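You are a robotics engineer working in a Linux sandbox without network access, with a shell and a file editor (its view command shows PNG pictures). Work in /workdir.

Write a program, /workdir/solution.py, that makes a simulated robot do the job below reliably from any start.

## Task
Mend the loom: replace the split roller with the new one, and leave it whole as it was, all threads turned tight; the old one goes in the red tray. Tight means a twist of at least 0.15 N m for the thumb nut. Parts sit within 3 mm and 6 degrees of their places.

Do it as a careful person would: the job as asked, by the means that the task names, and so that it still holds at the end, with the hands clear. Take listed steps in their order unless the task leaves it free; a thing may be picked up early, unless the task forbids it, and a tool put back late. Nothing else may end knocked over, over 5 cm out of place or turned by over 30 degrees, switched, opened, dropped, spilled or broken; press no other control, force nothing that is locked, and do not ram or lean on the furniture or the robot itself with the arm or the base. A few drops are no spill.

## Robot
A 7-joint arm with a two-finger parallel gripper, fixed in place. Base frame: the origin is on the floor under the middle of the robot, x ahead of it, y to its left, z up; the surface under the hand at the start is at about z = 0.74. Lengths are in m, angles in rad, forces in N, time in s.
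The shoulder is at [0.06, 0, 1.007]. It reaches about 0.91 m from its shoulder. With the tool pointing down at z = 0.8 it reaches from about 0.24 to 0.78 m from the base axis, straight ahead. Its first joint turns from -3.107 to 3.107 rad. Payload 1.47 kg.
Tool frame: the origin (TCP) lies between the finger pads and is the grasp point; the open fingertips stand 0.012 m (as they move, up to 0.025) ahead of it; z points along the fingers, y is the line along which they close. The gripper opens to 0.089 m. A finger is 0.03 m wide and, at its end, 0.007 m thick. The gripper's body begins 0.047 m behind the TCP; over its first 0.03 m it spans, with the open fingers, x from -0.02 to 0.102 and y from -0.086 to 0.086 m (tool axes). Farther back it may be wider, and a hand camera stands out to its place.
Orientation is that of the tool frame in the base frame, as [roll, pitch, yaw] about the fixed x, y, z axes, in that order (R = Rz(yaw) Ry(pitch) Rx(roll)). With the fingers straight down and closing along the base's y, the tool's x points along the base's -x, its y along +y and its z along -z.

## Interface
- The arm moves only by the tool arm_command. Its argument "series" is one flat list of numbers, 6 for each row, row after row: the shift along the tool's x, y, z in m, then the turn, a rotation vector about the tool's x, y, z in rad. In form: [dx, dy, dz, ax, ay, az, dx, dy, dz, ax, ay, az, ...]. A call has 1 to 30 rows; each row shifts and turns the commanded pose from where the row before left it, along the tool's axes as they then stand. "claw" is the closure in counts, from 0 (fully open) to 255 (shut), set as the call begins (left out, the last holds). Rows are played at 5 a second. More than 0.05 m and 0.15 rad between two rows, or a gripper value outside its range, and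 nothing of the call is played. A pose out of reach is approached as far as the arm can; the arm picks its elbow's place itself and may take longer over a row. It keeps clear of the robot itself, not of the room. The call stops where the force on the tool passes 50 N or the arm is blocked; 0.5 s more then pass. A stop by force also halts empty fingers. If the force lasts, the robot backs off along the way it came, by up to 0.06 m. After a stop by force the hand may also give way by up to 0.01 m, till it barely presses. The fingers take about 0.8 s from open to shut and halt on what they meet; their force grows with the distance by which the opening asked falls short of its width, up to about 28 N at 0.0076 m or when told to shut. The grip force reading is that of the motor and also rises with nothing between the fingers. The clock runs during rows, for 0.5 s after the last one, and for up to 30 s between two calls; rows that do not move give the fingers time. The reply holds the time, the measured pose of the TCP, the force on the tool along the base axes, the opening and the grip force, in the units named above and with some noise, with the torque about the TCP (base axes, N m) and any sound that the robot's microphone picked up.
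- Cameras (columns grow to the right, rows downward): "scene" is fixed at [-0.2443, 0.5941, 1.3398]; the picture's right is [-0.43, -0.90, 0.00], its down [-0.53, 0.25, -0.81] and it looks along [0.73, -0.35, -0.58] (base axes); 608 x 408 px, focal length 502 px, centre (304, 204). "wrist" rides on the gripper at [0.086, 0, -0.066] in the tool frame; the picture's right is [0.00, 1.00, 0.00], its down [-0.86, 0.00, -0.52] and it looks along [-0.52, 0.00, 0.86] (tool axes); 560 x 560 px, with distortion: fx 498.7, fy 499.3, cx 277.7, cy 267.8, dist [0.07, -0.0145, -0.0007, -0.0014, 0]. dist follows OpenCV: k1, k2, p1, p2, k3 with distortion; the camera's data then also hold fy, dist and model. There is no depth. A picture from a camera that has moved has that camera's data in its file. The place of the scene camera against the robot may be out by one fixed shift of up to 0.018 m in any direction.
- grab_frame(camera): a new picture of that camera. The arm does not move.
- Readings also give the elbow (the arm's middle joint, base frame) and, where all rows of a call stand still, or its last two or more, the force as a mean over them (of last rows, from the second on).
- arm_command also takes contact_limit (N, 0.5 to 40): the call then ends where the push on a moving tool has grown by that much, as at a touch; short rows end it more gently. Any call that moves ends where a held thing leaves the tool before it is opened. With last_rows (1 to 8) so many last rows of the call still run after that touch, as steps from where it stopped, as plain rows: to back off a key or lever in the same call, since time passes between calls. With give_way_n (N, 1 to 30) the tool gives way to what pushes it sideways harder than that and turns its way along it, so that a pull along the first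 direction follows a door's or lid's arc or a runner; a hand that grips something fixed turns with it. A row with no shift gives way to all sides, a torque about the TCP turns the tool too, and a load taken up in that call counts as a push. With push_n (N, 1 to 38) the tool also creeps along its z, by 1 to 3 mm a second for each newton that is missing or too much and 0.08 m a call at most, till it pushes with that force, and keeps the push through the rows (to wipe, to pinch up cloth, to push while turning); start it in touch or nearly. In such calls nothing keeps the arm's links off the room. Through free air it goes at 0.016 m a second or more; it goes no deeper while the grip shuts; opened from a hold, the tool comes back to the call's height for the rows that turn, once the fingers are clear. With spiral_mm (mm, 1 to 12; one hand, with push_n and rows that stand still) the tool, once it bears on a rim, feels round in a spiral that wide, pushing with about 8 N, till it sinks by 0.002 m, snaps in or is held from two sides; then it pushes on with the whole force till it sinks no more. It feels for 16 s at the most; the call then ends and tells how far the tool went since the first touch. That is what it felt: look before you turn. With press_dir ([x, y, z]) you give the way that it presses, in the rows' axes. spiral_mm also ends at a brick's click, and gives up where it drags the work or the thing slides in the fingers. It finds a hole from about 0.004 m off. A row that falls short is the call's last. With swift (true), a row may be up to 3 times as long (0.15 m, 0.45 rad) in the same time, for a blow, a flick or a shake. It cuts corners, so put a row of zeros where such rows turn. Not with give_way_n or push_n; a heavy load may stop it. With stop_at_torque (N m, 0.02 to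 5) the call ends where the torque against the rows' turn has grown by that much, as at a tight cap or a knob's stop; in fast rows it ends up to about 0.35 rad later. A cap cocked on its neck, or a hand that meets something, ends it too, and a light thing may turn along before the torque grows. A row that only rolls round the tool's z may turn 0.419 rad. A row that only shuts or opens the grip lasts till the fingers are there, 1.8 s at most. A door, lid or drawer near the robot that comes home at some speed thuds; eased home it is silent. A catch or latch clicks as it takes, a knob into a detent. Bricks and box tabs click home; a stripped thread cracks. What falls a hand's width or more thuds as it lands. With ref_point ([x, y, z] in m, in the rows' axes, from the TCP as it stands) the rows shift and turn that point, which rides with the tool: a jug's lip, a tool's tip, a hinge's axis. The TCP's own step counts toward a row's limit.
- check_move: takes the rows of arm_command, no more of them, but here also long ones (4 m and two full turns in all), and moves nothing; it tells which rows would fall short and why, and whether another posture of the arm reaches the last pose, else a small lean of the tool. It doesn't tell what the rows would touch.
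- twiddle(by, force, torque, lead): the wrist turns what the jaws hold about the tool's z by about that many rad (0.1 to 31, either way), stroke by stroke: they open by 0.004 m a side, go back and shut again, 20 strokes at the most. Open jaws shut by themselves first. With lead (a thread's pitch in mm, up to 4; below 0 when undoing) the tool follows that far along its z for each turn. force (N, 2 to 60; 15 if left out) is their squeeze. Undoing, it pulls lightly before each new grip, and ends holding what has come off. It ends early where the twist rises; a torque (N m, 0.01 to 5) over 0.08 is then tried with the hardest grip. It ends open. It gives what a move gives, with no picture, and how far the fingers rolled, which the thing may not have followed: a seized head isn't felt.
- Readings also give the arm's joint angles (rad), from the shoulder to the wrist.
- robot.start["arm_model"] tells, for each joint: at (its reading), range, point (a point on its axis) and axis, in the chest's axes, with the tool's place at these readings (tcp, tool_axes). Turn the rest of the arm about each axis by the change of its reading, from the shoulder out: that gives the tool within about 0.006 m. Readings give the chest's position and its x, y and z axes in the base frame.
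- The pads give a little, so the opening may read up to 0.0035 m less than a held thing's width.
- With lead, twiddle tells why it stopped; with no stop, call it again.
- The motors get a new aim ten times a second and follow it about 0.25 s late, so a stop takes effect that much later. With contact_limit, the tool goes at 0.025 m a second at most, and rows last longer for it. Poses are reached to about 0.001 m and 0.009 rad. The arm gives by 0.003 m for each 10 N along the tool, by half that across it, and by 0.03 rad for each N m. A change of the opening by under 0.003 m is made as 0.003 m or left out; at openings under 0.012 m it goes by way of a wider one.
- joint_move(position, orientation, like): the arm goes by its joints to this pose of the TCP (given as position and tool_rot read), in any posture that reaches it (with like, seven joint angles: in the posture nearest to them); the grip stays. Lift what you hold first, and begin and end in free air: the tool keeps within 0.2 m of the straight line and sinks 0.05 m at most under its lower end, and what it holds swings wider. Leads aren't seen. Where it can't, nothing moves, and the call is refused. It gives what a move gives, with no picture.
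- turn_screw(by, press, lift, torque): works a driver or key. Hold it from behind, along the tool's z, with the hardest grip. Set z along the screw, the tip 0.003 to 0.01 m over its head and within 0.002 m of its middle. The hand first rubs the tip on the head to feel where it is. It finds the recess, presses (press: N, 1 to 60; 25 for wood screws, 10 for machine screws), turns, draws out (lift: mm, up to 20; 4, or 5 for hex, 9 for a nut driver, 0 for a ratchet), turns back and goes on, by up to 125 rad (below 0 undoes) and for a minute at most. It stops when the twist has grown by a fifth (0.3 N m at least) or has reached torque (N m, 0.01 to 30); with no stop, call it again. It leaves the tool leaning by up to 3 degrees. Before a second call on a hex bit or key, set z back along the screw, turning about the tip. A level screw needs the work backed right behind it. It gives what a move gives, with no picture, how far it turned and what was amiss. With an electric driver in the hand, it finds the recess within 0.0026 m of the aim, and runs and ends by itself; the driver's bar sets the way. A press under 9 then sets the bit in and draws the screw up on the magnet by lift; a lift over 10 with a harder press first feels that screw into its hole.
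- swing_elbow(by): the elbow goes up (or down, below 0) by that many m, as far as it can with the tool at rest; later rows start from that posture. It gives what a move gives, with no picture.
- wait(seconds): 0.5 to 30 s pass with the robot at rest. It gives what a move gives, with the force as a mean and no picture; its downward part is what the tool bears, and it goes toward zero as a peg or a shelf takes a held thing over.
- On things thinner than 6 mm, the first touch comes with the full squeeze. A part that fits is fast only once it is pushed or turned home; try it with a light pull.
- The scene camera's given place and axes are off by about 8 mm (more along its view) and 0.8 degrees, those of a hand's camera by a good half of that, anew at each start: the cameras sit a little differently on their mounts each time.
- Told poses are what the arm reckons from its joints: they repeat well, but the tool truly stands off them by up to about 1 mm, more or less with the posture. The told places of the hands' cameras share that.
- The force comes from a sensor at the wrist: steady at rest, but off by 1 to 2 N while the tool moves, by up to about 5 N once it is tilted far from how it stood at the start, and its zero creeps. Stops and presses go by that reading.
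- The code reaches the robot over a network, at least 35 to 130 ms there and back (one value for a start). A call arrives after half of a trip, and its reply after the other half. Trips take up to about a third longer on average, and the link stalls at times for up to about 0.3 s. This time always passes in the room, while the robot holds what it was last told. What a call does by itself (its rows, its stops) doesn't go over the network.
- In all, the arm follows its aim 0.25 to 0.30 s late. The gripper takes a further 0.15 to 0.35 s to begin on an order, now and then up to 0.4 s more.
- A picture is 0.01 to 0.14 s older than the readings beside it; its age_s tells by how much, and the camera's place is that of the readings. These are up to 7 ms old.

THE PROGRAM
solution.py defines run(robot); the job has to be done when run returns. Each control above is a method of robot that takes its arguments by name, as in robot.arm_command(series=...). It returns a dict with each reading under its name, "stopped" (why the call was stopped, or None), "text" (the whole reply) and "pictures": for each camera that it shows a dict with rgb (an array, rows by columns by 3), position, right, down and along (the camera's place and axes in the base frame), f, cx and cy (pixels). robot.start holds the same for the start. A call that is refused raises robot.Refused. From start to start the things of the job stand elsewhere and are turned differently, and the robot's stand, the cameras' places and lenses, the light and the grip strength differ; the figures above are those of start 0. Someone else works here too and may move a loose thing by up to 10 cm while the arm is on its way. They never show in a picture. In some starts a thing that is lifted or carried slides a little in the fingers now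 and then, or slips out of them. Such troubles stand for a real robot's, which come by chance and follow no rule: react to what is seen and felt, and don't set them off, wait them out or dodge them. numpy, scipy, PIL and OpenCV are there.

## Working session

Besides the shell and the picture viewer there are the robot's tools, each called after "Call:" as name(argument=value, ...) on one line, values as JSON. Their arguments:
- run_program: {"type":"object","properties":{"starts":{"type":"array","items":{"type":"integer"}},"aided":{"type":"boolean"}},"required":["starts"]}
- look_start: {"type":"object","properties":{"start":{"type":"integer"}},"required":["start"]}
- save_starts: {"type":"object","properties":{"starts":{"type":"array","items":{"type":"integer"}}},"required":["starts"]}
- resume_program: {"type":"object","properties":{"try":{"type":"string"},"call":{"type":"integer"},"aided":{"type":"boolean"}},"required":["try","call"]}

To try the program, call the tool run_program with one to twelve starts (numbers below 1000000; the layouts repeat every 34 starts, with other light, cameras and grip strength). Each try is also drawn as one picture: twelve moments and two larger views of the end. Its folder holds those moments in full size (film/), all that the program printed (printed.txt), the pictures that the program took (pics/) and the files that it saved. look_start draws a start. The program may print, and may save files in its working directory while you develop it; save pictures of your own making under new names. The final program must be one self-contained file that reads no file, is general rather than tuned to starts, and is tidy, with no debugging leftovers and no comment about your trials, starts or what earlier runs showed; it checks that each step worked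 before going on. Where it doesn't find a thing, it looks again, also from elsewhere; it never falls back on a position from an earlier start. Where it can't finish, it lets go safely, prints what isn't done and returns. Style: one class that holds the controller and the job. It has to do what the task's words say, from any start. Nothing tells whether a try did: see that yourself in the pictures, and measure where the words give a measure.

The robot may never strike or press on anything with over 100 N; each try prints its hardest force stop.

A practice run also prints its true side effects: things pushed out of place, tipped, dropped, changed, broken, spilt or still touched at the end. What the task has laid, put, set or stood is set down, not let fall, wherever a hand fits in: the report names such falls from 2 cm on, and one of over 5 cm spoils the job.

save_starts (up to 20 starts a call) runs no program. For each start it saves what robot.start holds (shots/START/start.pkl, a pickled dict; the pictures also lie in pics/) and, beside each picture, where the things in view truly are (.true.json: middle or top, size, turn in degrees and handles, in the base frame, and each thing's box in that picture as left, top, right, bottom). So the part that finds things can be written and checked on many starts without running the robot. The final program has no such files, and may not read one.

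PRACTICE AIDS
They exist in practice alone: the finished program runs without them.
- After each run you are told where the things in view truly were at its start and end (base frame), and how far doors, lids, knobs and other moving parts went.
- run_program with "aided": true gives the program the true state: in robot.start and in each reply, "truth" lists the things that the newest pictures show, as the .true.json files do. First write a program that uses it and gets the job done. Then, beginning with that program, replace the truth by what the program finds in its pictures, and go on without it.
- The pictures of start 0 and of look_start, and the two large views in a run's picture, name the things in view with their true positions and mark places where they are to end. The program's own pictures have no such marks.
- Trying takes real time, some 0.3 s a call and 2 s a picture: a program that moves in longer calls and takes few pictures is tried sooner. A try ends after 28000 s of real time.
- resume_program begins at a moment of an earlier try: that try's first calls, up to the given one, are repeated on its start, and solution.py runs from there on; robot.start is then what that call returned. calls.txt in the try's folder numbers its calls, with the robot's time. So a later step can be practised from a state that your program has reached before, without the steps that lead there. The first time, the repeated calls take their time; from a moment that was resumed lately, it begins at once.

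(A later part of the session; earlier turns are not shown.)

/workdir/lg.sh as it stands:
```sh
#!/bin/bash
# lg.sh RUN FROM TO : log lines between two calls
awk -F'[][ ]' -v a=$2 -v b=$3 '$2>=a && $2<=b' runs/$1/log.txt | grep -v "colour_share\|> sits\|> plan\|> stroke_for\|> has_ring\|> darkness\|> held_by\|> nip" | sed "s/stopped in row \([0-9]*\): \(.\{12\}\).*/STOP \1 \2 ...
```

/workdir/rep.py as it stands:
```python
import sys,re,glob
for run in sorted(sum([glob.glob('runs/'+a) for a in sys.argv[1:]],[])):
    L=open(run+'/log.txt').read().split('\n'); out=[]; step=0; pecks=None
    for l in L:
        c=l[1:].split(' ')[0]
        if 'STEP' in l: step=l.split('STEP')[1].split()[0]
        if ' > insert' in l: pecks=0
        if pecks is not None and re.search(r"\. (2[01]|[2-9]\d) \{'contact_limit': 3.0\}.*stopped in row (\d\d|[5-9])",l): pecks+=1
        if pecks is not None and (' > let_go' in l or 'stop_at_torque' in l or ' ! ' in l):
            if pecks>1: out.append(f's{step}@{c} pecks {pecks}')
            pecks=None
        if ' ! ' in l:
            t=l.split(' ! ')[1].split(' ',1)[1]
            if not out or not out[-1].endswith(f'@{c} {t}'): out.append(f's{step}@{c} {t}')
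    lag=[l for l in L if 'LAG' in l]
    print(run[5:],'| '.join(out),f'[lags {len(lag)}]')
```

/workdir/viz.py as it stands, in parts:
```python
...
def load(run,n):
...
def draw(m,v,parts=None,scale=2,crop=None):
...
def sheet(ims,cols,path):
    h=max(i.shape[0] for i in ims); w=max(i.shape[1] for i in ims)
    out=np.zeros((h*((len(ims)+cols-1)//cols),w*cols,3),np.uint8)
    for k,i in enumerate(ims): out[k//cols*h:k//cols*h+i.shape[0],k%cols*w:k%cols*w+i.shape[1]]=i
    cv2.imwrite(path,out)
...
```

Call:
run_program(starts=[19,20,21,24,27,28,31,32,33], aided=true)

```text
start 19: the program ran to its end; ended at 761 s after 421 calls; force stops 0; side effects: none; picture: runs/029_start19/film.png
truly, at the start (base frame, m): roller middle [0.364, 0.463, 0.793], turned 45.0 degrees; spring bar middle [0.383, 0.445, 0.823], turned -45.0 degrees; roller middle [0.236, 0.433, 0.766], turned 134.0 degrees; spring bar middle [0.515, 0.312, 0.823], turned -45.0 degrees; thumb nut middle [0.344, 0.406, 0.834], turned -45.0 degrees; thumb nut middle [0.421, 0.484, 0.834], turned -45.0 degrees; thumb nut middle [0.477, 0.273, 0.834], turned -45.0 degrees; thumb nut middle [0.554, 0.351, 0.834], turned -45.0 degrees; split roller middle [0.534, 0.294, 0.793], turned 45.0 degrees; scrap tray top [0.643, 0.177, 0.756], turned -45.0 degrees; loom frame middle [0.449, 0.378, 0.793], turned -45.0 degrees; green project board middle [0.438, 0.339, 0.748], turned -45.0 degrees
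truly, at the end (base frame, m): spring bar middle [0.383, 0.441, 0.823], turned -46.0 degrees; roller middle [0.53, 0.286, 0.793], turned 44.0 degrees; spring bar middle [0.514, 0.305, 0.823], turned -46.0 degrees; thumb nut middle [0.474, 0.268, 0.834], turned 166.0 degrees; thumb nut middle [0.553, 0.345, 0.834], turned 137.0 degrees; split roller middle [0.643, 0.175, 0.77], turned 45.0 degrees; scrap tray top [0.644, 0.177, 0.756], turned -45.0 degrees; loom frame middle [0.448, 0.374, 0.793], turned -46.0 degrees; green project board middle [0.438, 0.339, 0.748], turned -45.0 degrees; red tray middle [0.644, 0.177, 0.763], turned -45.0 degrees; leaflet middle [0.762, 0.512, 0.873], turned -29.0 degrees
The loom is mended.

start 20: the program ran to its end; ended at 713 s after 413 calls; force stops 0; side effects: none; picture: runs/029_start20/film.png
truly, at the start (base frame, m): roller middle [0.329, 0.499, 0.793], turned 45.0 degrees; spring bar middle [0.347, 0.48, 0.823], turned -45.0 degrees; roller middle [0.192, 0.52, 0.766], turned 116.0 degrees; spring bar middle [0.48, 0.347, 0.823], turned -45.0 degrees; thumb nut middle [0.308, 0.441, 0.834], turned -45.0 degrees; thumb nut middle [0.386, 0.519, 0.834], turned -45.0 degrees; thumb nut middle [0.441, 0.308, 0.834], turned -45.0 degrees; thumb nut middle [0.519, 0.386, 0.834], turned -45.0 degrees; split roller middle [0.498, 0.329, 0.793], turned 45.0 degrees; scrap tray top [0.608, 0.212, 0.756], turned -45.0 degrees; green project board middle [0.403, 0.375, 0.748], turned -45.0 degrees; loom frame middle [0.414, 0.414, 0.793], turned -45.0 degrees; red tray middle [0.608, 0.212, 0.763], turned -45.0 degrees; leaflet middle [0.679, 0.563, 0.873], turned -61.0 degrees
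truly, at the end (base frame, m): roller middle [0.33, 0.495, 0.793], turned 45.0 degrees; spring bar middle [0.348, 0.477, 0.823], turned -46.0 degrees; roller middle [0.498, 0.324, 0.793], turned 45.0 degrees; spring bar middle [0.48, 0.342, 0.823], turned -46.0 degrees; thumb nut middle [0.309, 0.438, 0.834], turned -69.0 degrees; thumb nut middle [0.388, 0.515, 0.834], turned -70.0 degrees; thumb nut middle [0.441, 0.304, 0.834], turned -126.0 degrees; thumb nut middle [0.519, 0.381, 0.834], turned -64.0 degrees; split roller middle [0.609, 0.211, 0.77], turned 45.0 degrees; scrap tray top [0.608, 0.212, 0.756], turned -45.0 degrees; loom frame middle [0.414, 0.41, 0.793], turned -46.0 degrees; green project board middle [0.403, 0.375, 0.748], turned -45.0 degrees; red tray middle [0.608, 0.212, 0.763], turned -45.0 degrees; leaflet middle [0.679, 0.563, 0.873], turned -61.0 degrees
The loom is mended.

start 21: the program ran to its end; ended at 756 s after 437 calls; force stops 0; side effects: none; picture: runs/029_start21/film.png
truly, at the start (base frame, m): roller middle [0.258, 0.499, 0.793], turned 45.0 degrees; spring bar middle [0.277, 0.48, 0.823], turned -45.0 degrees; roller middle [0.094, 0.537, 0.766], turned -29.0 degrees; spring bar middle [0.409, 0.347, 0.823], turned -45.0 degrees; thumb nut middle [0.238, 0.441, 0.834], turned -45.0 degrees; thumb nut middle [0.315, 0.519, 0.834], turned -45.0 degrees; thumb nut middle [0.371, 0.308, 0.834], turned -45.0 degrees; thumb nut middle [0.448, 0.386, 0.834], turned -45.0 degrees; split roller middle [0.428, 0.329, 0.793], turned 45.0 degrees; scrap tray top [0.537, 0.212, 0.756], turned -45.0 degrees
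truly, at the end (base frame, m): roller middle [0.261, 0.494, 0.793], turned 44.0 degrees; spring bar middle [0.279, 0.475, 0.823], turned -45.0 degrees; roller middle [0.43, 0.323, 0.793], turned -135.0 degrees; spring bar middle [0.412, 0.341, 0.823], turned -45.0 degrees; thumb nut middle [0.24, 0.437, 0.834], turned -68.0 degrees; thumb nut middle [0.319, 0.514, 0.834], turned -68.0 degrees; thumb nut middle [0.372, 0.303, 0.834], turned 163.0 degrees; thumb nut middle [0.45, 0.38, 0.834], turned 165.0 degrees; split roller middle [0.538, 0.211, 0.77], turned 45.0 degrees; scrap tray top [0.538, 0.212, 0.756], turned -45.0 degrees; loom frame middle [0.345, 0.408, 0.793], turned -45.0 degrees; green project board middle [0.333, 0.375, 0.748], turned -45.0 degrees; red tray middle [0.538, 0.212, 0.763], turned -45.0 degrees; leaflet middle [0.665, 0.524, 0.873], turned -55.0 degrees
The loom is mended.

start 24: the program ran to its end; ended at 731 s after 418 calls; force stops 0; side effects: none; picture: runs/029_start24/film.png
truly, at the start (base frame, m): roller middle [0.399, 0.499, 0.793], turned 45.0 degrees; spring bar middle [0.418, 0.48, 0.823], turned -45.0 degrees; roller middle [0.338, 0.664, 0.766], turned -118.0 degrees; spring bar middle [0.551, 0.347, 0.823], turned -45.0 degrees; thumb nut middle [0.379, 0.441, 0.834], turned -45.0 degrees; thumb nut middle [0.457, 0.519, 0.834], turned -45.0 degrees; thumb nut middle [0.512, 0.308, 0.834], turned -45.0 degrees; thumb nut middle [0.59, 0.386, 0.834], turned -45.0 degrees; split roller middle [0.569, 0.329, 0.793], turned 45.0 degrees; scrap tray top [0.679, 0.212, 0.756], turned -45.0 degrees; green project board middle [0.474, 0.375, 0.748], turned -45.0 degrees; loom frame middle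 [0.484, 0.414, 0.793], turned -45.0 degrees
truly, at the end (base frame, m): roller middle [0.396, 0.5, 0.793], turned 45.0 degrees; spring bar middle [0.415, 0.482, 0.823], turned -45.0 degrees; roller middle [0.565, 0.33, 0.793], turned -135.0 degrees; spring bar middle [0.547, 0.349, 0.823], turned -45.0 degrees; thumb nut middle [0.376, 0.443, 0.834], turned -67.0 degrees; thumb nut middle [0.454, 0.521, 0.834], turned -67.0 degrees; thumb nut middle [0.509, 0.31, 0.834], turned 148.0 degrees; thumb nut middle [0.586, 0.387, 0.834], turned 170.0 degrees; split roller middle [0.678, 0.213, 0.77], turned 45.0 degrees; loom frame middle [0.481, 0.415, 0.793], turned -45.0 degrees; green project board middle [0.474, 0.375, 0.748], turned -45.0 degrees; red tray middle [0.679, 0.212, 0.763], turned -45.0 degrees; leaflet middle [0.782, 0.565, 0.873], turned -49.0 degrees
The loom is mended.

start 27: the program ran to its end; ended at 825 s after 473 calls; force stops 0; side effects: none; picture: runs/029_start27/film.png
truly, at the start (base frame, m): roller middle [0.293, 0.534, 0.793], turned 45.0 degrees; spring bar middle [0.312, 0.515, 0.823], turned -45.0 degrees; roller middle [0.2, 0.667, 0.766], turned -32.0 degrees; spring bar middle [0.445, 0.383, 0.823], turned -45.0 degrees; thumb nut middle [0.273, 0.477, 0.834], turned -45.0 degrees; thumb nut middle [0.351, 0.554, 0.834], turned -45.0 degrees; thumb nut middle [0.406, 0.344, 0.834], turned -45.0 degrees; thumb nut middle [0.484, 0.421, 0.834], turned -45.0 degrees; split roller middle [0.463, 0.364, 0.793], turned 45.0 degrees; scrap tray top [0.573, 0.247, 0.756], turned -45.0 degrees; loom frame middle [0.378, 0.449, 0.793], turned -45.0 degrees; green project board middle [0.368, 0.41,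 0.748], turned -45.0 degrees
truly, at the end (base frame, m): roller middle [0.296, 0.531, 0.793], turned 46.0 degrees; spring bar middle [0.315, 0.513, 0.823], turned -45.0 degrees; roller middle [0.468, 0.363, 0.793], turned -135.0 degrees; spring bar middle [0.449, 0.38, 0.823], turned -45.0 degrees; thumb nut middle [0.276, 0.474, 0.834], turned -65.0 degrees; thumb nut middle [0.354, 0.552, 0.834], turned -68.0 degrees; thumb nut middle [0.409, 0.341, 0.834], turned 164.0 degrees; thumb nut middle [0.487, 0.42, 0.834], turned 166.0 degrees; split roller middle [0.575, 0.247, 0.77], turned 45.0 degrees; scrap tray top [0.573, 0.247, 0.756], turned -45.0 degrees; loom frame middle [0.381, 0.447, 0.793], turned -45.0 degrees; green project board middle [0.368, 0.41, 0.748], turned -45.0 degrees; red tray middle [0.573, 0.247, 0.763], turned -45.0 degrees; leaflet middle [0.579, 0.655, 0.873], turned -55.0 degrees
Trying again: the thumb nut has slid in the fingers.
The loom is mended.

start 28: the program ran to its end; ended at 730 s after 425 calls; force stops 0; side effects: none; picture: runs/029_start28/film.png
truly, at the start (base frame, m): roller middle [0.293, 0.534, 0.793], turned 45.0 degrees; spring bar middle [0.312, 0.516, 0.823], turned -45.0 degrees; roller middle [0.13, 0.525, 0.766], turned -6.0 degrees; spring bar middle [0.445, 0.383, 0.823], turned -45.0 degrees; thumb nut middle [0.273, 0.477, 0.834], turned -45.0 degrees; thumb nut middle [0.351, 0.554, 0.834], turned -45.0 degrees; thumb nut middle [0.406, 0.344, 0.834], turned -45.0 degrees; thumb nut middle [0.484, 0.421, 0.834], turned -45.0 degrees; split roller middle [0.463, 0.364, 0.793], turned 45.0 degrees; scrap tray top [0.573, 0.247, 0.756], turned -45.0 degrees
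truly, at the end (base frame, m): roller middle [0.296, 0.531, 0.793], turned 45.0 degrees; spring bar middle [0.314, 0.512, 0.823], turned -46.0 degrees; roller middle [0.463, 0.359, 0.793], turned 44.0 degrees; spring bar middle [0.446, 0.377, 0.823], turned -46.0 degrees; thumb nut middle [0.274, 0.474, 0.834], turned -67.0 degrees; thumb nut middle [0.353, 0.551, 0.834], turned -68.0 degrees; thumb nut middle [0.406, 0.34, 0.834], turned 162.0 degrees; thumb nut middle [0.485, 0.417, 0.834], turned 165.0 degrees; split roller middle [0.572, 0.246, 0.77], turned 45.0 degrees; scrap tray top [0.573, 0.247, 0.756], turned -45.0 degrees; loom frame middle [0.38, 0.445, 0.793], turned -46.0 degrees; green project board middle [0.368, 0.41, 0.748], turned -45.0 degrees; red tray middle [0.573, 0.247, 0.763], turned -45.0 degrees; leaflet middle [0.621, 0.61, 0.873], turned -48.0 degrees
The loom is mended.

start 31: the program ran to its end; ended at 1006 s after 613 calls; force stops 0; side effects: none; picture: runs/029_start31/film.png
truly, at the start (base frame, m): roller middle [0.435, 0.463, 0.793], turned 45.0 degrees; spring bar middle [0.453, 0.445, 0.823], turned -45.0 degrees; roller middle [0.415, 0.554, 0.766], turned -124.0 degrees; spring bar middle [0.586, 0.312, 0.823], turned -45.0 degrees; thumb nut middle [0.414, 0.406, 0.834], turned -45.0 degrees; thumb nut middle [0.492, 0.484, 0.834], turned -45.0 degrees; thumb nut middle [0.547, 0.273, 0.834], turned -45.0 degrees; thumb nut middle [0.625, 0.351, 0.834], turned -45.0 degrees; split roller middle [0.605, 0.293, 0.793], turned 45.0 degrees; scrap tray top [0.714, 0.177, 0.756], turned -45.0 degrees; loom frame middle [0.52, 0.378, 0.793], turned -45.0 degrees; green project board middle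 [0.509, 0.339, 0.748], turned -45.0 degrees
truly, at the end (base frame, m): roller middle [0.44, 0.459, 0.793], turned 45.0 degrees; spring bar middle [0.458, 0.441, 0.823], turned -45.0 degrees; roller middle [0.609, 0.29, 0.793], turned 45.0 degrees; spring bar middle [0.592, 0.307, 0.823], turned -45.0 degrees; thumb nut middle [0.419, 0.402, 0.834], turned -71.0 degrees; thumb nut middle [0.497, 0.48, 0.834], turned -68.0 degrees; thumb nut middle [0.552, 0.269, 0.834], turned -65.0 degrees; thumb nut middle [0.63, 0.347, 0.834], turned -63.0 degrees; split roller middle [0.716, 0.175, 0.77], turned 45.0 degrees; scrap tray top [0.714, 0.177, 0.756], turned -45.0 degrees; loom frame middle [0.524, 0.375, 0.793], turned -45.0 degrees; green project board middle [0.509, 0.339, 0.748], turned -45.0 degrees; red tray middle [0.714, 0.177, 0.763], turned -45.0 degrees; leaflet middle [0.714, 0.574, 0.873], turned -45.0 degrees
Trying again: the new roller does not go into its place.
The loom is mended.

start 32: the program ran to its end; ended at 739 s after 409 calls; force stops 0; side effects: none; picture: runs/029_start32/film.png
truly, at the start (base frame, m): roller middle [0.364, 0.393, 0.793], turned 45.0 degrees; spring bar middle [0.383, 0.374, 0.823], turned -45.0 degrees; roller middle [0.228, 0.358, 0.766], turned 114.0 degrees; spring bar middle [0.515, 0.241, 0.823], turned -45.0 degrees; thumb nut middle [0.344, 0.335, 0.834], turned -45.0 degrees; thumb nut middle [0.421, 0.413, 0.834], turned -45.0 degrees; thumb nut middle [0.477, 0.202, 0.834], turned -45.0 degrees; thumb nut middle [0.554, 0.28, 0.834], turned -45.0 degrees; split roller middle [0.534, 0.223, 0.793], turned 45.0 degrees; scrap tray top [0.643, 0.106, 0.756], turned -45.0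 degrees; loom frame middle [0.449, 0.308, 0.793], turned -45.0 degrees; green project board middle [0.438, 0.269, 0.748], turned -45.0 degrees; leaflet middle [0.644, 0.46, 0.873], turned -47.0 degrees
truly, at the end (base frame, m): roller middle [0.363, 0.393, 0.793], turned 45.0 degrees; spring bar middle [0.382, 0.374, 0.823], turned -46.0 degrees; roller middle [0.531, 0.221, 0.793], turned 44.0 degrees; spring bar middle [0.513, 0.24, 0.823], turned -46.0 degrees; thumb nut middle [0.343, 0.335, 0.834], turned -67.0 degrees; thumb nut middle [0.474, 0.201, 0.834], turned -65.0 degrees; thumb nut middle [0.553, 0.278, 0.834], turned 167.0 degrees; split roller middle [0.643, 0.106, 0.77], turned 45.0 degrees; scrap tray top [0.644, 0.106, 0.756], turned -45.0 degrees; loom frame middle [0.448, 0.307, 0.793], turned -46.0 degrees; green project board middle [0.438, 0.269, 0.748], turned -45.0 degrees; leaflet middle [0.644, 0.46, 0.873], turned -47.0 degrees; red tray middle [0.644, 0.106, 0.763], turned -45.0 degrees
The loom is mended.

start 33: the program ran to its end; ended at 783 s after 448 calls; force stops 0; side effects: none; picture: runs/029_start33/film.png
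truly, at the start (base frame, m): roller middle [0.364, 0.463, 0.793], turned 45.0 degrees; spring bar middle [0.383, 0.445, 0.823], turned -45.0 degrees; roller middle [0.224, 0.578, 0.766], turned -108.0 degrees; spring bar middle [0.515, 0.312, 0.823], turned -45.0 degrees; thumb nut middle [0.344, 0.406, 0.834], turned -45.0 degrees; thumb nut middle [0.421, 0.484, 0.834], turned -45.0 degrees; thumb nut middle [0.477, 0.273, 0.834], turned -45.0 degrees; thumb nut middle [0.554, 0.351, 0.834], turned -45.0 degrees; split roller middle [0.534, 0.293, 0.793], turned 45.0 degrees; scrap tray top [0.643, 0.177, 0.756], turned -45.0 degrees; red tray middle [0.643, 0.177, 0.763], turned -45.0 degrees
truly, at the end (base frame, m): roller middle [0.362, 0.466, 0.793], turned 45.0 degrees; spring bar middle [0.381, 0.448, 0.823], turned -45.0 degrees; roller middle [0.533, 0.297, 0.793], turned -135.0 degrees; spring bar middle [0.514, 0.316, 0.823], turned -45.0 degrees; thumb nut middle [0.342, 0.409, 0.834], turned -65.0 degrees; thumb nut middle [0.42, 0.487, 0.834], turned -66.0 degrees; thumb nut middle [0.475, 0.276, 0.834], turned 105.0 degrees; thumb nut middle [0.553, 0.354, 0.834], turned 105.0 degrees; split roller middle [0.643, 0.178, 0.77], turned 45.0 degrees; scrap tray top [0.643, 0.177, 0.756], turned -45.0 degrees; loom frame middle [0.448, 0.381, 0.793], turned -45.0 degrees; green project board middle [0.438, 0.34, 0.748], turned -45.0 degrees; red tray middle [0.643, 0.177, 0.763], turned -45.0 degrees; leaflet middle [0.737, 0.511, 0.873], turned -51.0 degrees
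The loom is mended.
```

```bash
cd /workdir; python rep.py '029_*' | cut -c1-500; grep -h swing_elbow runs/029_*/log.txt | cut -c1-140 | head -30
```

```text
029_start19  [lags 0]
029_start20 s3@90 joint_move None [lags 0]
029_start21 s3@97 joint_move None| s7@237 pecks 2| s8@258 pecks 2 [lags 1]
029_start24  [lags 0]
029_start27 s4@171 joint_move None| s7@240 pecks 3| s8@260 pecks 2| s9@343 pecks 2| s9@348 the thumb nut has slid in the fingers [lags 3]
029_start28 s4@170 joint_move None [lags 1]
029_start31 s6@308 pecks 26| s6@308 the new roller does not go into its place| s7@364 pecks 4| s8@384 pecks 2| s9@516 pecks 12 [lags 0]
029_start32 s3@89 joint_move None [lags 0]
029_start33 s4@171 joint_move None| s9@348 pecks 3 [lags 1]
[95 200s]    swing_elbow None [421.9 210.9 839.4] Q[-0.7  0.1  1.2  2.4 -0.2  0.7  1.4] 1.1999999999999886 time_s: 201.7 | position: [0.4219
[168 330s]    swing_elbow None [464.1 169.3 840.5] Q[-0.5  0.2  0.9  2.3 -0.2  0.7  0.3] 1.6999999999999886 time_s: 332.2 | position: [0.464
[183 356s]    swing_elbow None [448.  375.7 858.3] Q[ 0.3  0.4  0.6  1.9 -0.3  0.9  0.2] 1.599999999999966 time_s: 357.2 | position: [0.448,
[22 54s]    swing_elbow None [183.6 480.6 936.6] Q[ 0.7 -0.2  0.7  2.5  0.4  0.2 -0.3] 12.400000000000006 time_s: 66.7 | position: [0.1836, 
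[88 181s]    swing_elbow None [387.9 246.5 839.8] Q[-1.1 -0.   1.8  2.4  0.1  0.7  1.4] 1.0 time_s: 182.4 | position: [0.3879, 0.2465, 0.839
[170 326s]    swing_elbow None [413.9 409.5 856.5] Q[ 0.4  0.4  0.5  1.9 -0.2  0.9  0.2] 1.0 time_s: 327.5 | position: [0.4139, 0.4095, 0.85
[22 55s]    swing_elbow None [ 94.3 496.5 936.6] Q[ 0.8 -0.2  0.8  2.5  0.4  0.2 -0.3] 13.599999999999994 time_s: 68.3 | position: [0.0943, 
[95 195s]    swing_elbow None [289.5 275.  840.4] Q[-1.4  0.2  2.2  2.6 -0.3  0.7 -0.7] 1.6999999999999886 time_s: 196.5 | position: [0.2895
[172 333s]    swing_elbow None [346.3 218.5 840.7] Q[ 0.  -0.2  0.6  2.6  0.2  0.7  0.8] 1.099999999999966 time_s: 333.9 | position: [0.3463
[187 357s]    swing_elbow None [346.8 410.4 857.3] Q[ 0.7  0.2  0.2  2.1 -0.1  0.8  0.2] 1.3999999999999773 time_s: 358.5 | position: [0.346
[167 320s]    swing_elbow None [500.8 205.9 840.5] Q[ 0.2  0.2  0.2  2.1 -0.1  0.8  0.2] 1.3999999999999773 time_s: 321.2 | position: [0.500
[22 54s]    swing_elbow None [193.7 627.5 936.1] Q[ 0.8  0.4  0.5  2.  -0.4  0.4  0.3] 14.100000000000001 time_s: 68.5 | position: [0.1937, 
[96 199s]    swing_elbow None [353.  282.5 839.5] Q[-0.6  0.   1.4  2.4 -0.   0.7  1.6] 1.0999999999999943 time_s: 199.7 | position: [0.353,
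[169 325s]    swing_elbow None [395.4 240.9 840.4] Q[-1.4 -0.   2.   2.4  0.1  0.7  0.3] 1.1000000000000227 time_s: 325.8 | position: [0.395
[437 779s]    swing_elbow None [409.3 341.  919.2] Q[ 1.4  0.1 -0.7  2.   0.1  1.  -1.7] 1.2999999999999545 time_s: 780.0 | position: [0.409
[452 797s]    swing_elbow None [276.2 472.2 919.6] Q[ 1.7  0.3 -0.7  1.9  0.2  1.  -0.6] 1.3999999999999773 time_s: 798.3 | position: [0.276
[468 815s]    swing_elbow None [353.9 551.4 919.5] Q[ 1.4  0.6 -0.5  1.4  0.3  1.2 -0.6] 1.5 time_s: 816.8 | position: [0.3539, 0.5514, 0.91
[95 195s]    swing_elbow None [352.4 282.3 838.5] Q[-0.4  0.   1.2  2.5 -0.   0.7  1.6] 1.0 time_s: 196.0 | position: [0.3524, 0.2823, 0.838
[168 316s]    swing_elbow None [395.9 239.4 840.4] Q[-0.9  0.2  1.5  2.4 -0.3  0.7  0.6] 1.3000000000000114 time_s: 317.8 | position: [0.395
[390 687s]    swing_elbow None [407.1 339.3 918.9] Q[ 1.3  0.1 -0.6  2.1  0.1  1.  -1.7] 1.1000000000000227 time_s: 688.0 | position: [0.407
[151 293s]    swing_elbow None [551.  154.4 840.3] Q[ 0.2  0.3  0.1  2.  -0.1  0.8  0.1] 1.3999999999999773 time_s: 294.0 | position: [0.551
[87 185s]    swing_elbow None [422.9 141.4 840.5] Q[-1.7  0.1  2.1  2.5 -0.2  0.7  1.3] 1.1000000000000227 time_s: 186.3 | position: [0.4229
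[177 350s]    swing_elbow None [448.4 308.1 857.3] Q[ 0.1  0.3  0.6  2.1 -0.2  0.9  0. ] 1.1000000000000227 time_s: 350.6 | position: [0.448
[22 56s]    swing_elbow None [213.5 539.7 936.5] Q[ 1.7  0.1 -0.4  2.3  0.1  0.2 -0.1] 12.199999999999996 time_s: 67.8 | position: [0.2135, 
[96 198s]    swing_elbow None [423.3 212.8 840.2] Q[ 0.5  0.   0.   2.4 -0.   0.7  1.3] 1.0999999999999943 time_s: 199.4 | position: [0.4233
[169 326s]    swing_elbow None [464.7 170.5 840.4] Q[-0.3  0.1  0.7  2.3 -0.1  0.7  0.2] 1.1999999999999886 time_s: 327.2 | position: [0.464
[186 357s]    swing_elbow None [449.5 380.4 856.6] Q[ 1.1  0.4 -0.3  1.9  0.1  0.9 -0.1] 1.599999999999966 time_s: 358.7 | position: [0.4495
[206 392s]    swing_elbow None [604.1 166.9 942.1] Q[ 0.8  0.1 -0.5  2.3  0.1  0.3 -0.1] 3.1999999999999886 time_s: 395.4 | position: [0.604
[224 430s]    swing_elbow None [535.5 297.  870.4] Q[ 0.8  0.4 -0.3  1.8  0.1  1.  -0.3] 1.1999999999999886 time_s: 431.2 | position: [0.535
[239 454s]    swing_elbow None [516.1 314.9 901.2] Q[ 0.8  0.4 -0.2  1.8  0.1  1.  -0.2] 1.3000000000000114 time_s: 455.8 | position: [0.516
```

```bash
cd /workdir && ./lg.sh 029_start31 0 21 150 | grep fit | head; ./lg.sh 029_start31 180 345 170 | grep -v "\. [0-9] \[\|snap" | awk 'NR<50 || NR>100'
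```

```text
[7 11s] fit [2] bar 1 0.53 moved [ 0.2 -1.2 0. 0. 0. 8.9] err [-6.2 -5.5 0. ]
[7 11s] fit [2] frame 9 0.65 moved [ 0.6 -0.4 2.8 0. 0. 0.6] err [-6.1 -5.1 3.3]
[7 11s] fit [2] frame 9 0.45 moved [ 0.9 -0.2 3.3 0. 0. -2.4] err [-139.7 126.6 3.8]
[7 11s] fit [2] bar 1 0.45 moved [-0.4 -0.7 0. 0. 0. 14.4] err [-4.2 -5.3 0. ]
[7 11s] fit [2] frame 9 0.41 moved [-0.8 -0.6 2.8 0. 0. -4.2] err [ 128.3 -136.7 3.3]
[7 11s] fit [2] frame 9 0.65 moved [-0.8 0.2 2.8 0. 0. -5. ] err [-6.1 -5.1 3.3]
[15 28s] fit [1, 2, 3, 4, 5, 6, 7] frame 9 0.64 moved [ 1.5 7.8 -0.1 0. 0. -9.3] err [ 0.4 -0.6 0.4]
[15 28s] fit [1, 2, 3] board 1 0.54 moved [10.1 -4.3 0. 0. 0. 6.9] err [-0.3 -0.5 -0.1]
[181 346s] fit [39] roller 1 0.69 moved [ 2.1 0.9 0.9 6.9 0. -3.4] err [ 1.1 -0.8 0.8]
[181 346s] > examine tray
[182 350s] . 13 {'claw': 0} [677.1 164.7 942.2] F [-0.17, 0.13, 0.17] T -0.04 w 0.0889 q7 0.052 
[183 350s] recognise [40] tray ('at', array([715.1, 175.9, 752. ]), 'tilt', 0.0, 'err', array([ 1.1, -1.1, -0. ])) cpu 1.9
[183 350s] = examine True
[184 350s] fit [41] roller 1 0.83 moved [ 0.3 -0.5 0.4 -0.1 0. 1.7] err [ 0.9 -1.4 1.3]
[184 350s] STEP 6 put_in new roller
[184 350s] > pick new roller
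[184 350s] plan 1.5 [ 0. 0. 18.7 0. 0. 0. ] 0.036000000000000004 spin 8.0 cpu 0.5
[184 350s] > take new roller
[185 357s] . 22 {'claw': 152} [406.2 558. 843.3] F [-0.1, 0.26, 0.13] T 0.01 w 0.036 q7 0.278 
[186 357s] fit [42] roller 1 0.73 moved [ 2.5 -0.6 0.7 -6.5 -0. 1.4] err [ 1.1 -0.4 0.8]
[188 361s] . 9 {'cl': 3.0} [411.1 555.8 784.8] F [-0.1, 0.0, 0.2] T 0.0 w 0.036 q7 0.291 
[189 362s] . 1 {'claw': 255} [411.2 555.9 785. ] F [-0.02, 0.1, 0.33] T 0.01 w 0.0277 q7 0.291 
[190 363s] . 3 {'cl': 5} [411.2 555.7 793.5] F [-0.2, 0.0, -0.4] T 0.0 w 0.0277 q7 0.288 
[190 363s] > insert
[191 368s] . 21 [605.8 290.3 857.6] F [-0.06, -0.06, -0.26] T 0.0 w 0.0277 q7 -0.197 
[192 368s] fit [43] roller 1 0.28 moved [ -0.4 -0.1 -0.5 -42.2 0. 0.7] err [32.5 30.3 0.6]
[192 368s] in hand vs aim [ -0.4 -0.1 -0.5 -42.2 0. 0.7] vs first 
[192 368s] fit [43] frame 5 0.46 moved [ 0.1 0.1 0. 0. 0. -1.4] err [ 1.2 -0.7 0.5]
[194 371s] . 30 {'cl': 3.0} [605.9 290.1 847.8] F [-0.2, 0.0, -0.3] T 0.0 w 0.0277 q7 -0.206 ['STOP 6 the force on
[195 373s] . 30 {'cl': 3.0} [606.2 290.1 846.2] F [-0.3, -0.1, -0.2] T -0.01 w 0.0277 q7 -0.206 ['STOP 5 the force on
[196 374s] . 30 {'cl': 3.0} [606.1 290.1 845.1] F [-0.5, 0.1, 0.1] T -0.01 w 0.0277 q7 -0.204 ['STOP 4 the force on
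[197 375s] . 30 {'cl': 3.0} [606.2 290.2 844.8] F [-0.5, 0.2, 0.4] T -0.02 w 0.0277 q7 -0.204 ['STOP 4 the force on
[200 379s] . 30 {'cl': 3.0} [606.8 291.6 844.6] F [-0.3, 0.0, 0.5] T -0.02 w 0.0277 q7 -0.202 ['STOP 9 the force on
[201 381s] . 30 {'cl': 3.0} [606.8 291.5 843.9] F [-0.2, -0.1, 0.0] T -0.01 w 0.0277 q7 -0.202 ['STOP 4 the force on
[202 382s] . 30 {'cl': 3.0} [606.3 291. 843.7] F [-0.4, 0.2, 0.3] T -0.02 w 0.0277 q7 -0.204 ['STOP 4 the force on
[205 386s] . 30 {'cl': 3.0} [605.7 289.4 844. ] F [-0.3, 0.2, 0.5] T -0.02 w 0.0277 q7 -0.197 ['STOP 8 the force on
[206 387s] . 30 {'cl': 3.0} [605.6 289.5 843.8] F [-0.4, 0.2, 0.4] T -0.02 w 0.0277 q7 -0.197 ['STOP 3 the force on
[209 391s] . 30 {'cl': 3.0} [606.8 289.4 844.1] F [-0.1, 0.4, 0.6] T -0.01 w 0.0277 q7 -0.199 ['STOP 9 the force on
[210 392s] . 30 {'cl': 3.0} [606.7 289.4 843.5] F [-0.2, 0.0, -0.1] T 0.0 w 0.0277 q7 -0.199 ['STOP 4 the force on
[211 394s] . 29 {'cl': 3.0} [606.7 289.7 842.7] F [-0.2, 0.1, -0.2] T -0.01 w 0.0277 q7 -0.199 ['STOP 4 the force on
[212 395s] . 29 {'cl': 3.0} [606.6 289.7 842.4] F [-0.4, 0.4, 0.4] T -0.02 w 0.0277 q7 -0.199 ['STOP 4 the force on
[215 400s] . 30 {'cl': 3.0} [605.3 290.6 841.7] F [-0.3, 0.3, 0.6] T -0.02 w 0.0277 q7 -0.195 ['STOP 11 the force on
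[216 401s] . 28 {'cl': 3.0} [605.3 290.6 841.4] F [-0.3, 0.0, 0.3] T -0.01 w 0.0277 q7 -0.195 ['STOP 3 the force on
[219 404s] fit [44] roller 1 0.28 moved [ -0. 1.9 0.7 -62.1 -0. 0.2] err [33.8 32. -2.2]
[219 404s] in hand vs aim [ -0. 1.9 0.7 -62.1 -0. 0.2] vs first 
[219 404s] fit [44] frame 5 0.45 moved [0.1 0. 0. 0. 0. 0.2] err [ 1.2 -0.7 0.5]
[221 408s] . 30 {'cl': 3.0} [604.3 287.9 844.9] F [-0.5, 0.2, 0.9] T -0.01 w 0.0277 q7 -0.218 ['STOP 8 the force on
[222 409s] . 30 {'cl': 3.0} [604.2 287.9 844.4] F [-0.6, 0.1, 0.2] T -0.02 w 0.0277 q7 -0.218 ['STOP 4 the force on
[223 410s] . 30 {'cl': 3.0} [604.3 288.2 844. ] F [-0.6, 0.0, 0.4] T -0.02 w 0.0277 q7 -0.218 ['STOP 3 the force on
[226 414s] . 30 {'cl': 3.0} [605.1 288.1 844.2] F [-0.5, 0.1, 0.3] T -0.02 w 0.0277 q7 -0.218 ['STOP 9 the force on
[227 415s] . 30 {'cl': 3.0} [605.3 288.2 843.8] F [-0.6, 0.1, 0.5] T -0.02 w 0.0277 q7 -0.218 ['STOP 4 the force on
[228 417s] . 30 {'cl': 3.0} [605.3 288. 843.4] F [-0.6, 0.1, 0.4] T -0.02 w 0.0277 q7 -0.218 ['STOP 3 the force on
[231 421s] . 30 {'cl': 3.0} [602.3 288. 842.8] F [-0.4, 0.3, 0.9] T -0.02 w 0.0277 q7 -0.208 ['STOP 10 the force on
[232 422s] . 30 {'cl': 3.0} [602.3 288. 842.7] F [-0.5, 0.1, 0.9] T -0.02 w 0.0277 q7 -0.208 ['STOP 3 the force on
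[235 426s] . 30 {'cl': 3.0} [604.1 286.7 843.2] F [-0.2, 0.2, 0.8] T -0.02 w 0.0277 q7 -0.211 ['STOP 9 the force on
[236 427s] . 30 {'cl': 3.0} [604. 286.8 843.1] F [-0.4, 0.1, 0.7] T -0.02 w 0.0277 q7 -0.211 ['STOP 3 the force on
[239 431s] . 30 {'cl': 3.0} [604.5 289.6 842.5] F [-0.5, 0.3, 0.7] T -0.03 w 0.0277 q7 -0.215 ['STOP 10 the force on
[315 531s] . 1 {'claw': 152} [402.6 302.2 785.2] F [-0.34, -0.11, 0.37] T 0.01 w 0.0364 q7 1.784 
[317 533s] fit [49] roller 1 0.32 moved [ 1.2 -1.8 1.8 -5.4 0. -7.5] err [ 33.6 -34.5 1.7]
[318 534s] > relocate new roller
[319 538s] . 13 {'claw': 0} [610.7 292.6 918.3] F [-0.11, -0.12, 0.46] T -0.02 w 0.0889 q7 0.079 
[320 538s] fit [50] frame 5 0.51 moved [ 0.4 -0.2 0. 0. 0. -1.1] err [ 1.3 -1. 0.5]
[320 538s] fit [50] roller 1 0.17 moved [-1.1 0.3 -0. -6.5 0. 9.3] err [-109.6 115.9 23. ]
[320 538s] = sits False
[320 538s] > find new roller
[321 541s] . 11 {'claw': 0} [ 380.4 270.2 1010.8] F [-0.84, 0.02, 0.22] T -0.05 w 0.0889 q7 -0.22 
[322 541s] recognise [51] new roller ('at', array([375.3, 329.3, 767.1]), 'tilt', 0.4, 'err', array([ 1.3, -1.7, 1.1])) cpu 4.7
[322 541s] > examine new roller
[323 550s] . 17 {'claw': 0} [414.2 291.7 931.6] F [-0.3, 0.1, 0.1] T 0.0 w 0.0889 q7 1.454 
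[325 555s] . 25 {'claw': 0} [336.8 367.7 931.8] F [-0.33, -0.15, 0.22] T 0.0 w 0.0889 q7 -1.447 
[327 560s] . 18 {'claw': 0} [349.3 300.7 936.2] F [-0.47, -0.1, 0.25] T -0.04 w 0.0889 q7 -0.55 
[328 560s] recognise [52, 53, 54] new roller ('at', array([375.2, 329.5, 765.7]), 'tilt', 0.1, 'err', array([ 1.2, -1.5, -0.3])) cpu 8.3
[328 560s] = examine True
[328 560s] > pick new roller
[328 560s] plan 0.0 [ 0. 0. 15.7 0. 0. 0. ] 0.044 spin 0.0 cpu 0.1
[328 560s] > take new roller
[329 573s] . 20 {'claw': 129} [374.9 330.2 841.3] F [-0.28, 0.0, -0.08] T 0.01 w 0.0439 q7 -1.415 
[330 573s] fit [55] roller 1 0.72 moved [-0.1 1.1 1.3 5.5 -0. 1.8] err [ 0.4 -0.7 0.9]
[332 576s] . 9 {'cl': 3.0} [374.4 330. 782.1] F [-0.4, 0.0, 0.1] T 0.01 w 0.0439 q7 -1.295 
[333 578s] . 1 {'claw': 255} [374.4 330.1 782.3] F [-0.48, -0.09, 0.25] T 0.01 w 0.0277 q7 -1.295 
[334 579s] . 3 {'cl': 5} [374.3 329.9 791.2] F [-0.4, -0.1, -0.4] T 0.0 w 0.0277 q7 -1.314 
[334 579s] > insert
[335 584s] . 22 [606.8 291.1 855.8] F [-0.39, -0.19, -0.4] T 0.01 w 0.0277 q7 -0.168 
[336 584s] fit [56] roller 1 0.55 moved [-0.4 -0. -0.7 9.4 -0. 0.3] err [1.2 0. 0.5]
[336 584s] in hand vs aim [-0.4 -0. -0.7 9.4 -0. 0.3] vs first 
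[336 584s] fit [56] frame 5 0.44 moved [-0.4 0.2 -0. 0. 0. 0.1] err [ 1.1 -0.6 0.5]
[338 591s] . 30 {'cl': 3.0} [606.5 291.8 820.2] F [-1.3, 0.7, -0.4] T 0.06 w 0.0277 q7 -0.154 ['STOP 25 the force on
[339 593s] . 14 {'cl': 3.0} [606.6 292. 813.8] F [-1.1, 1.1, -0.5] T 0.07 w 0.0277 q7 -0.15 ['STOP 7 the force on
[340 595s] . 9 {'cl': 3.0} [606.6 292. 810. ] F [-1.3, 0.8, 0.6] T 0.06 w 0.0277 q7 -0.15 ['STOP 6 the force on
[341 596s] . 6 {'cl': 3.0} [606.8 292.2 809.9] F [-1.2, 1.1, 0.8] T 0.05 w 0.0277 q7 -0.15 ['STOP 4 the force on
[341 596s] > let_go
[342 598s] . 1 {'claw': 129} [607.2 291.2 809.8] F [-0.63, 0.46, 0.3] T 0.0 w 0.0443 q7 -0.152 
[344 599s] fit [57] frame 5 0.48 moved [ 0.2 -0.4 0. 0. 0. 0. ] err [ 1. -1.1 0.5]
[344 599s] fit [57] roller 1 0.69 moved [ 0.2 1.3 1.3 13.9 0. 1.5] err [ 0.7 -0.4 1.3]
[344 599s] = sits True
[344 599s] STEP 7 put_in spring bar
[344 599s] > pick spring bar
[344 599s] plan 0.0 [ 0. 0. 27.3 0. 0. 0. ] 0.032 spin 0.0 cpu 0.0
[344 599s] > take spring bar
[345 602s] . 10 {'claw': 163} [523.4 376.6 857.2] F [-0.18, 0.14, 0.0] T 0.0 w 0.0324 q7 0.04 
```

```bash
cd /workdir && python - <<'E'
from viz import *
ims=[]
for n in (42,43,44,49):
    m,v=load('029_start31',n)
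    ims.append(draw(m,v,[m.new],scale=1))
    print(n,[(t['centre'],t['yaw'],t.get('tilt')) for t in v.truth if t['name']=='roller'], m.new.pose[:3,3])
sheet(ims,2,'o.png')
E
./lg.sh 029_start31 16 22 200 | grep recog
```

```text
42 [([0.437, 0.462, 0.793], 45.0, 9), ([0.413, 0.555, 0.766], -124.0, 9)] [0.42 0.55 0.77]
43 [([0.437, 0.462, 0.793], 45.0, 9), ([0.575, 0.26, 0.838], -135.0, 50)] [0.61 0.29 0.84]
44 [([0.437, 0.462, 0.793], 45.0, 9), ([0.576, 0.26, 0.843], -135.0, 50)] [0.61 0.29 0.84]
49 [([0.437, 0.461, 0.793], 45.0, 9), ([0.374, 0.331, 0.766], 135.0, 45)] [0.41 0.3  0.77]
[21 53s] recognise [8, 9, 10] new roller ('at', array([415.8, 552.6, 766.1]), 'tilt', 0.0, 'err', array([ 0.8, -1.4, 0.1])) cpu 13.0
```

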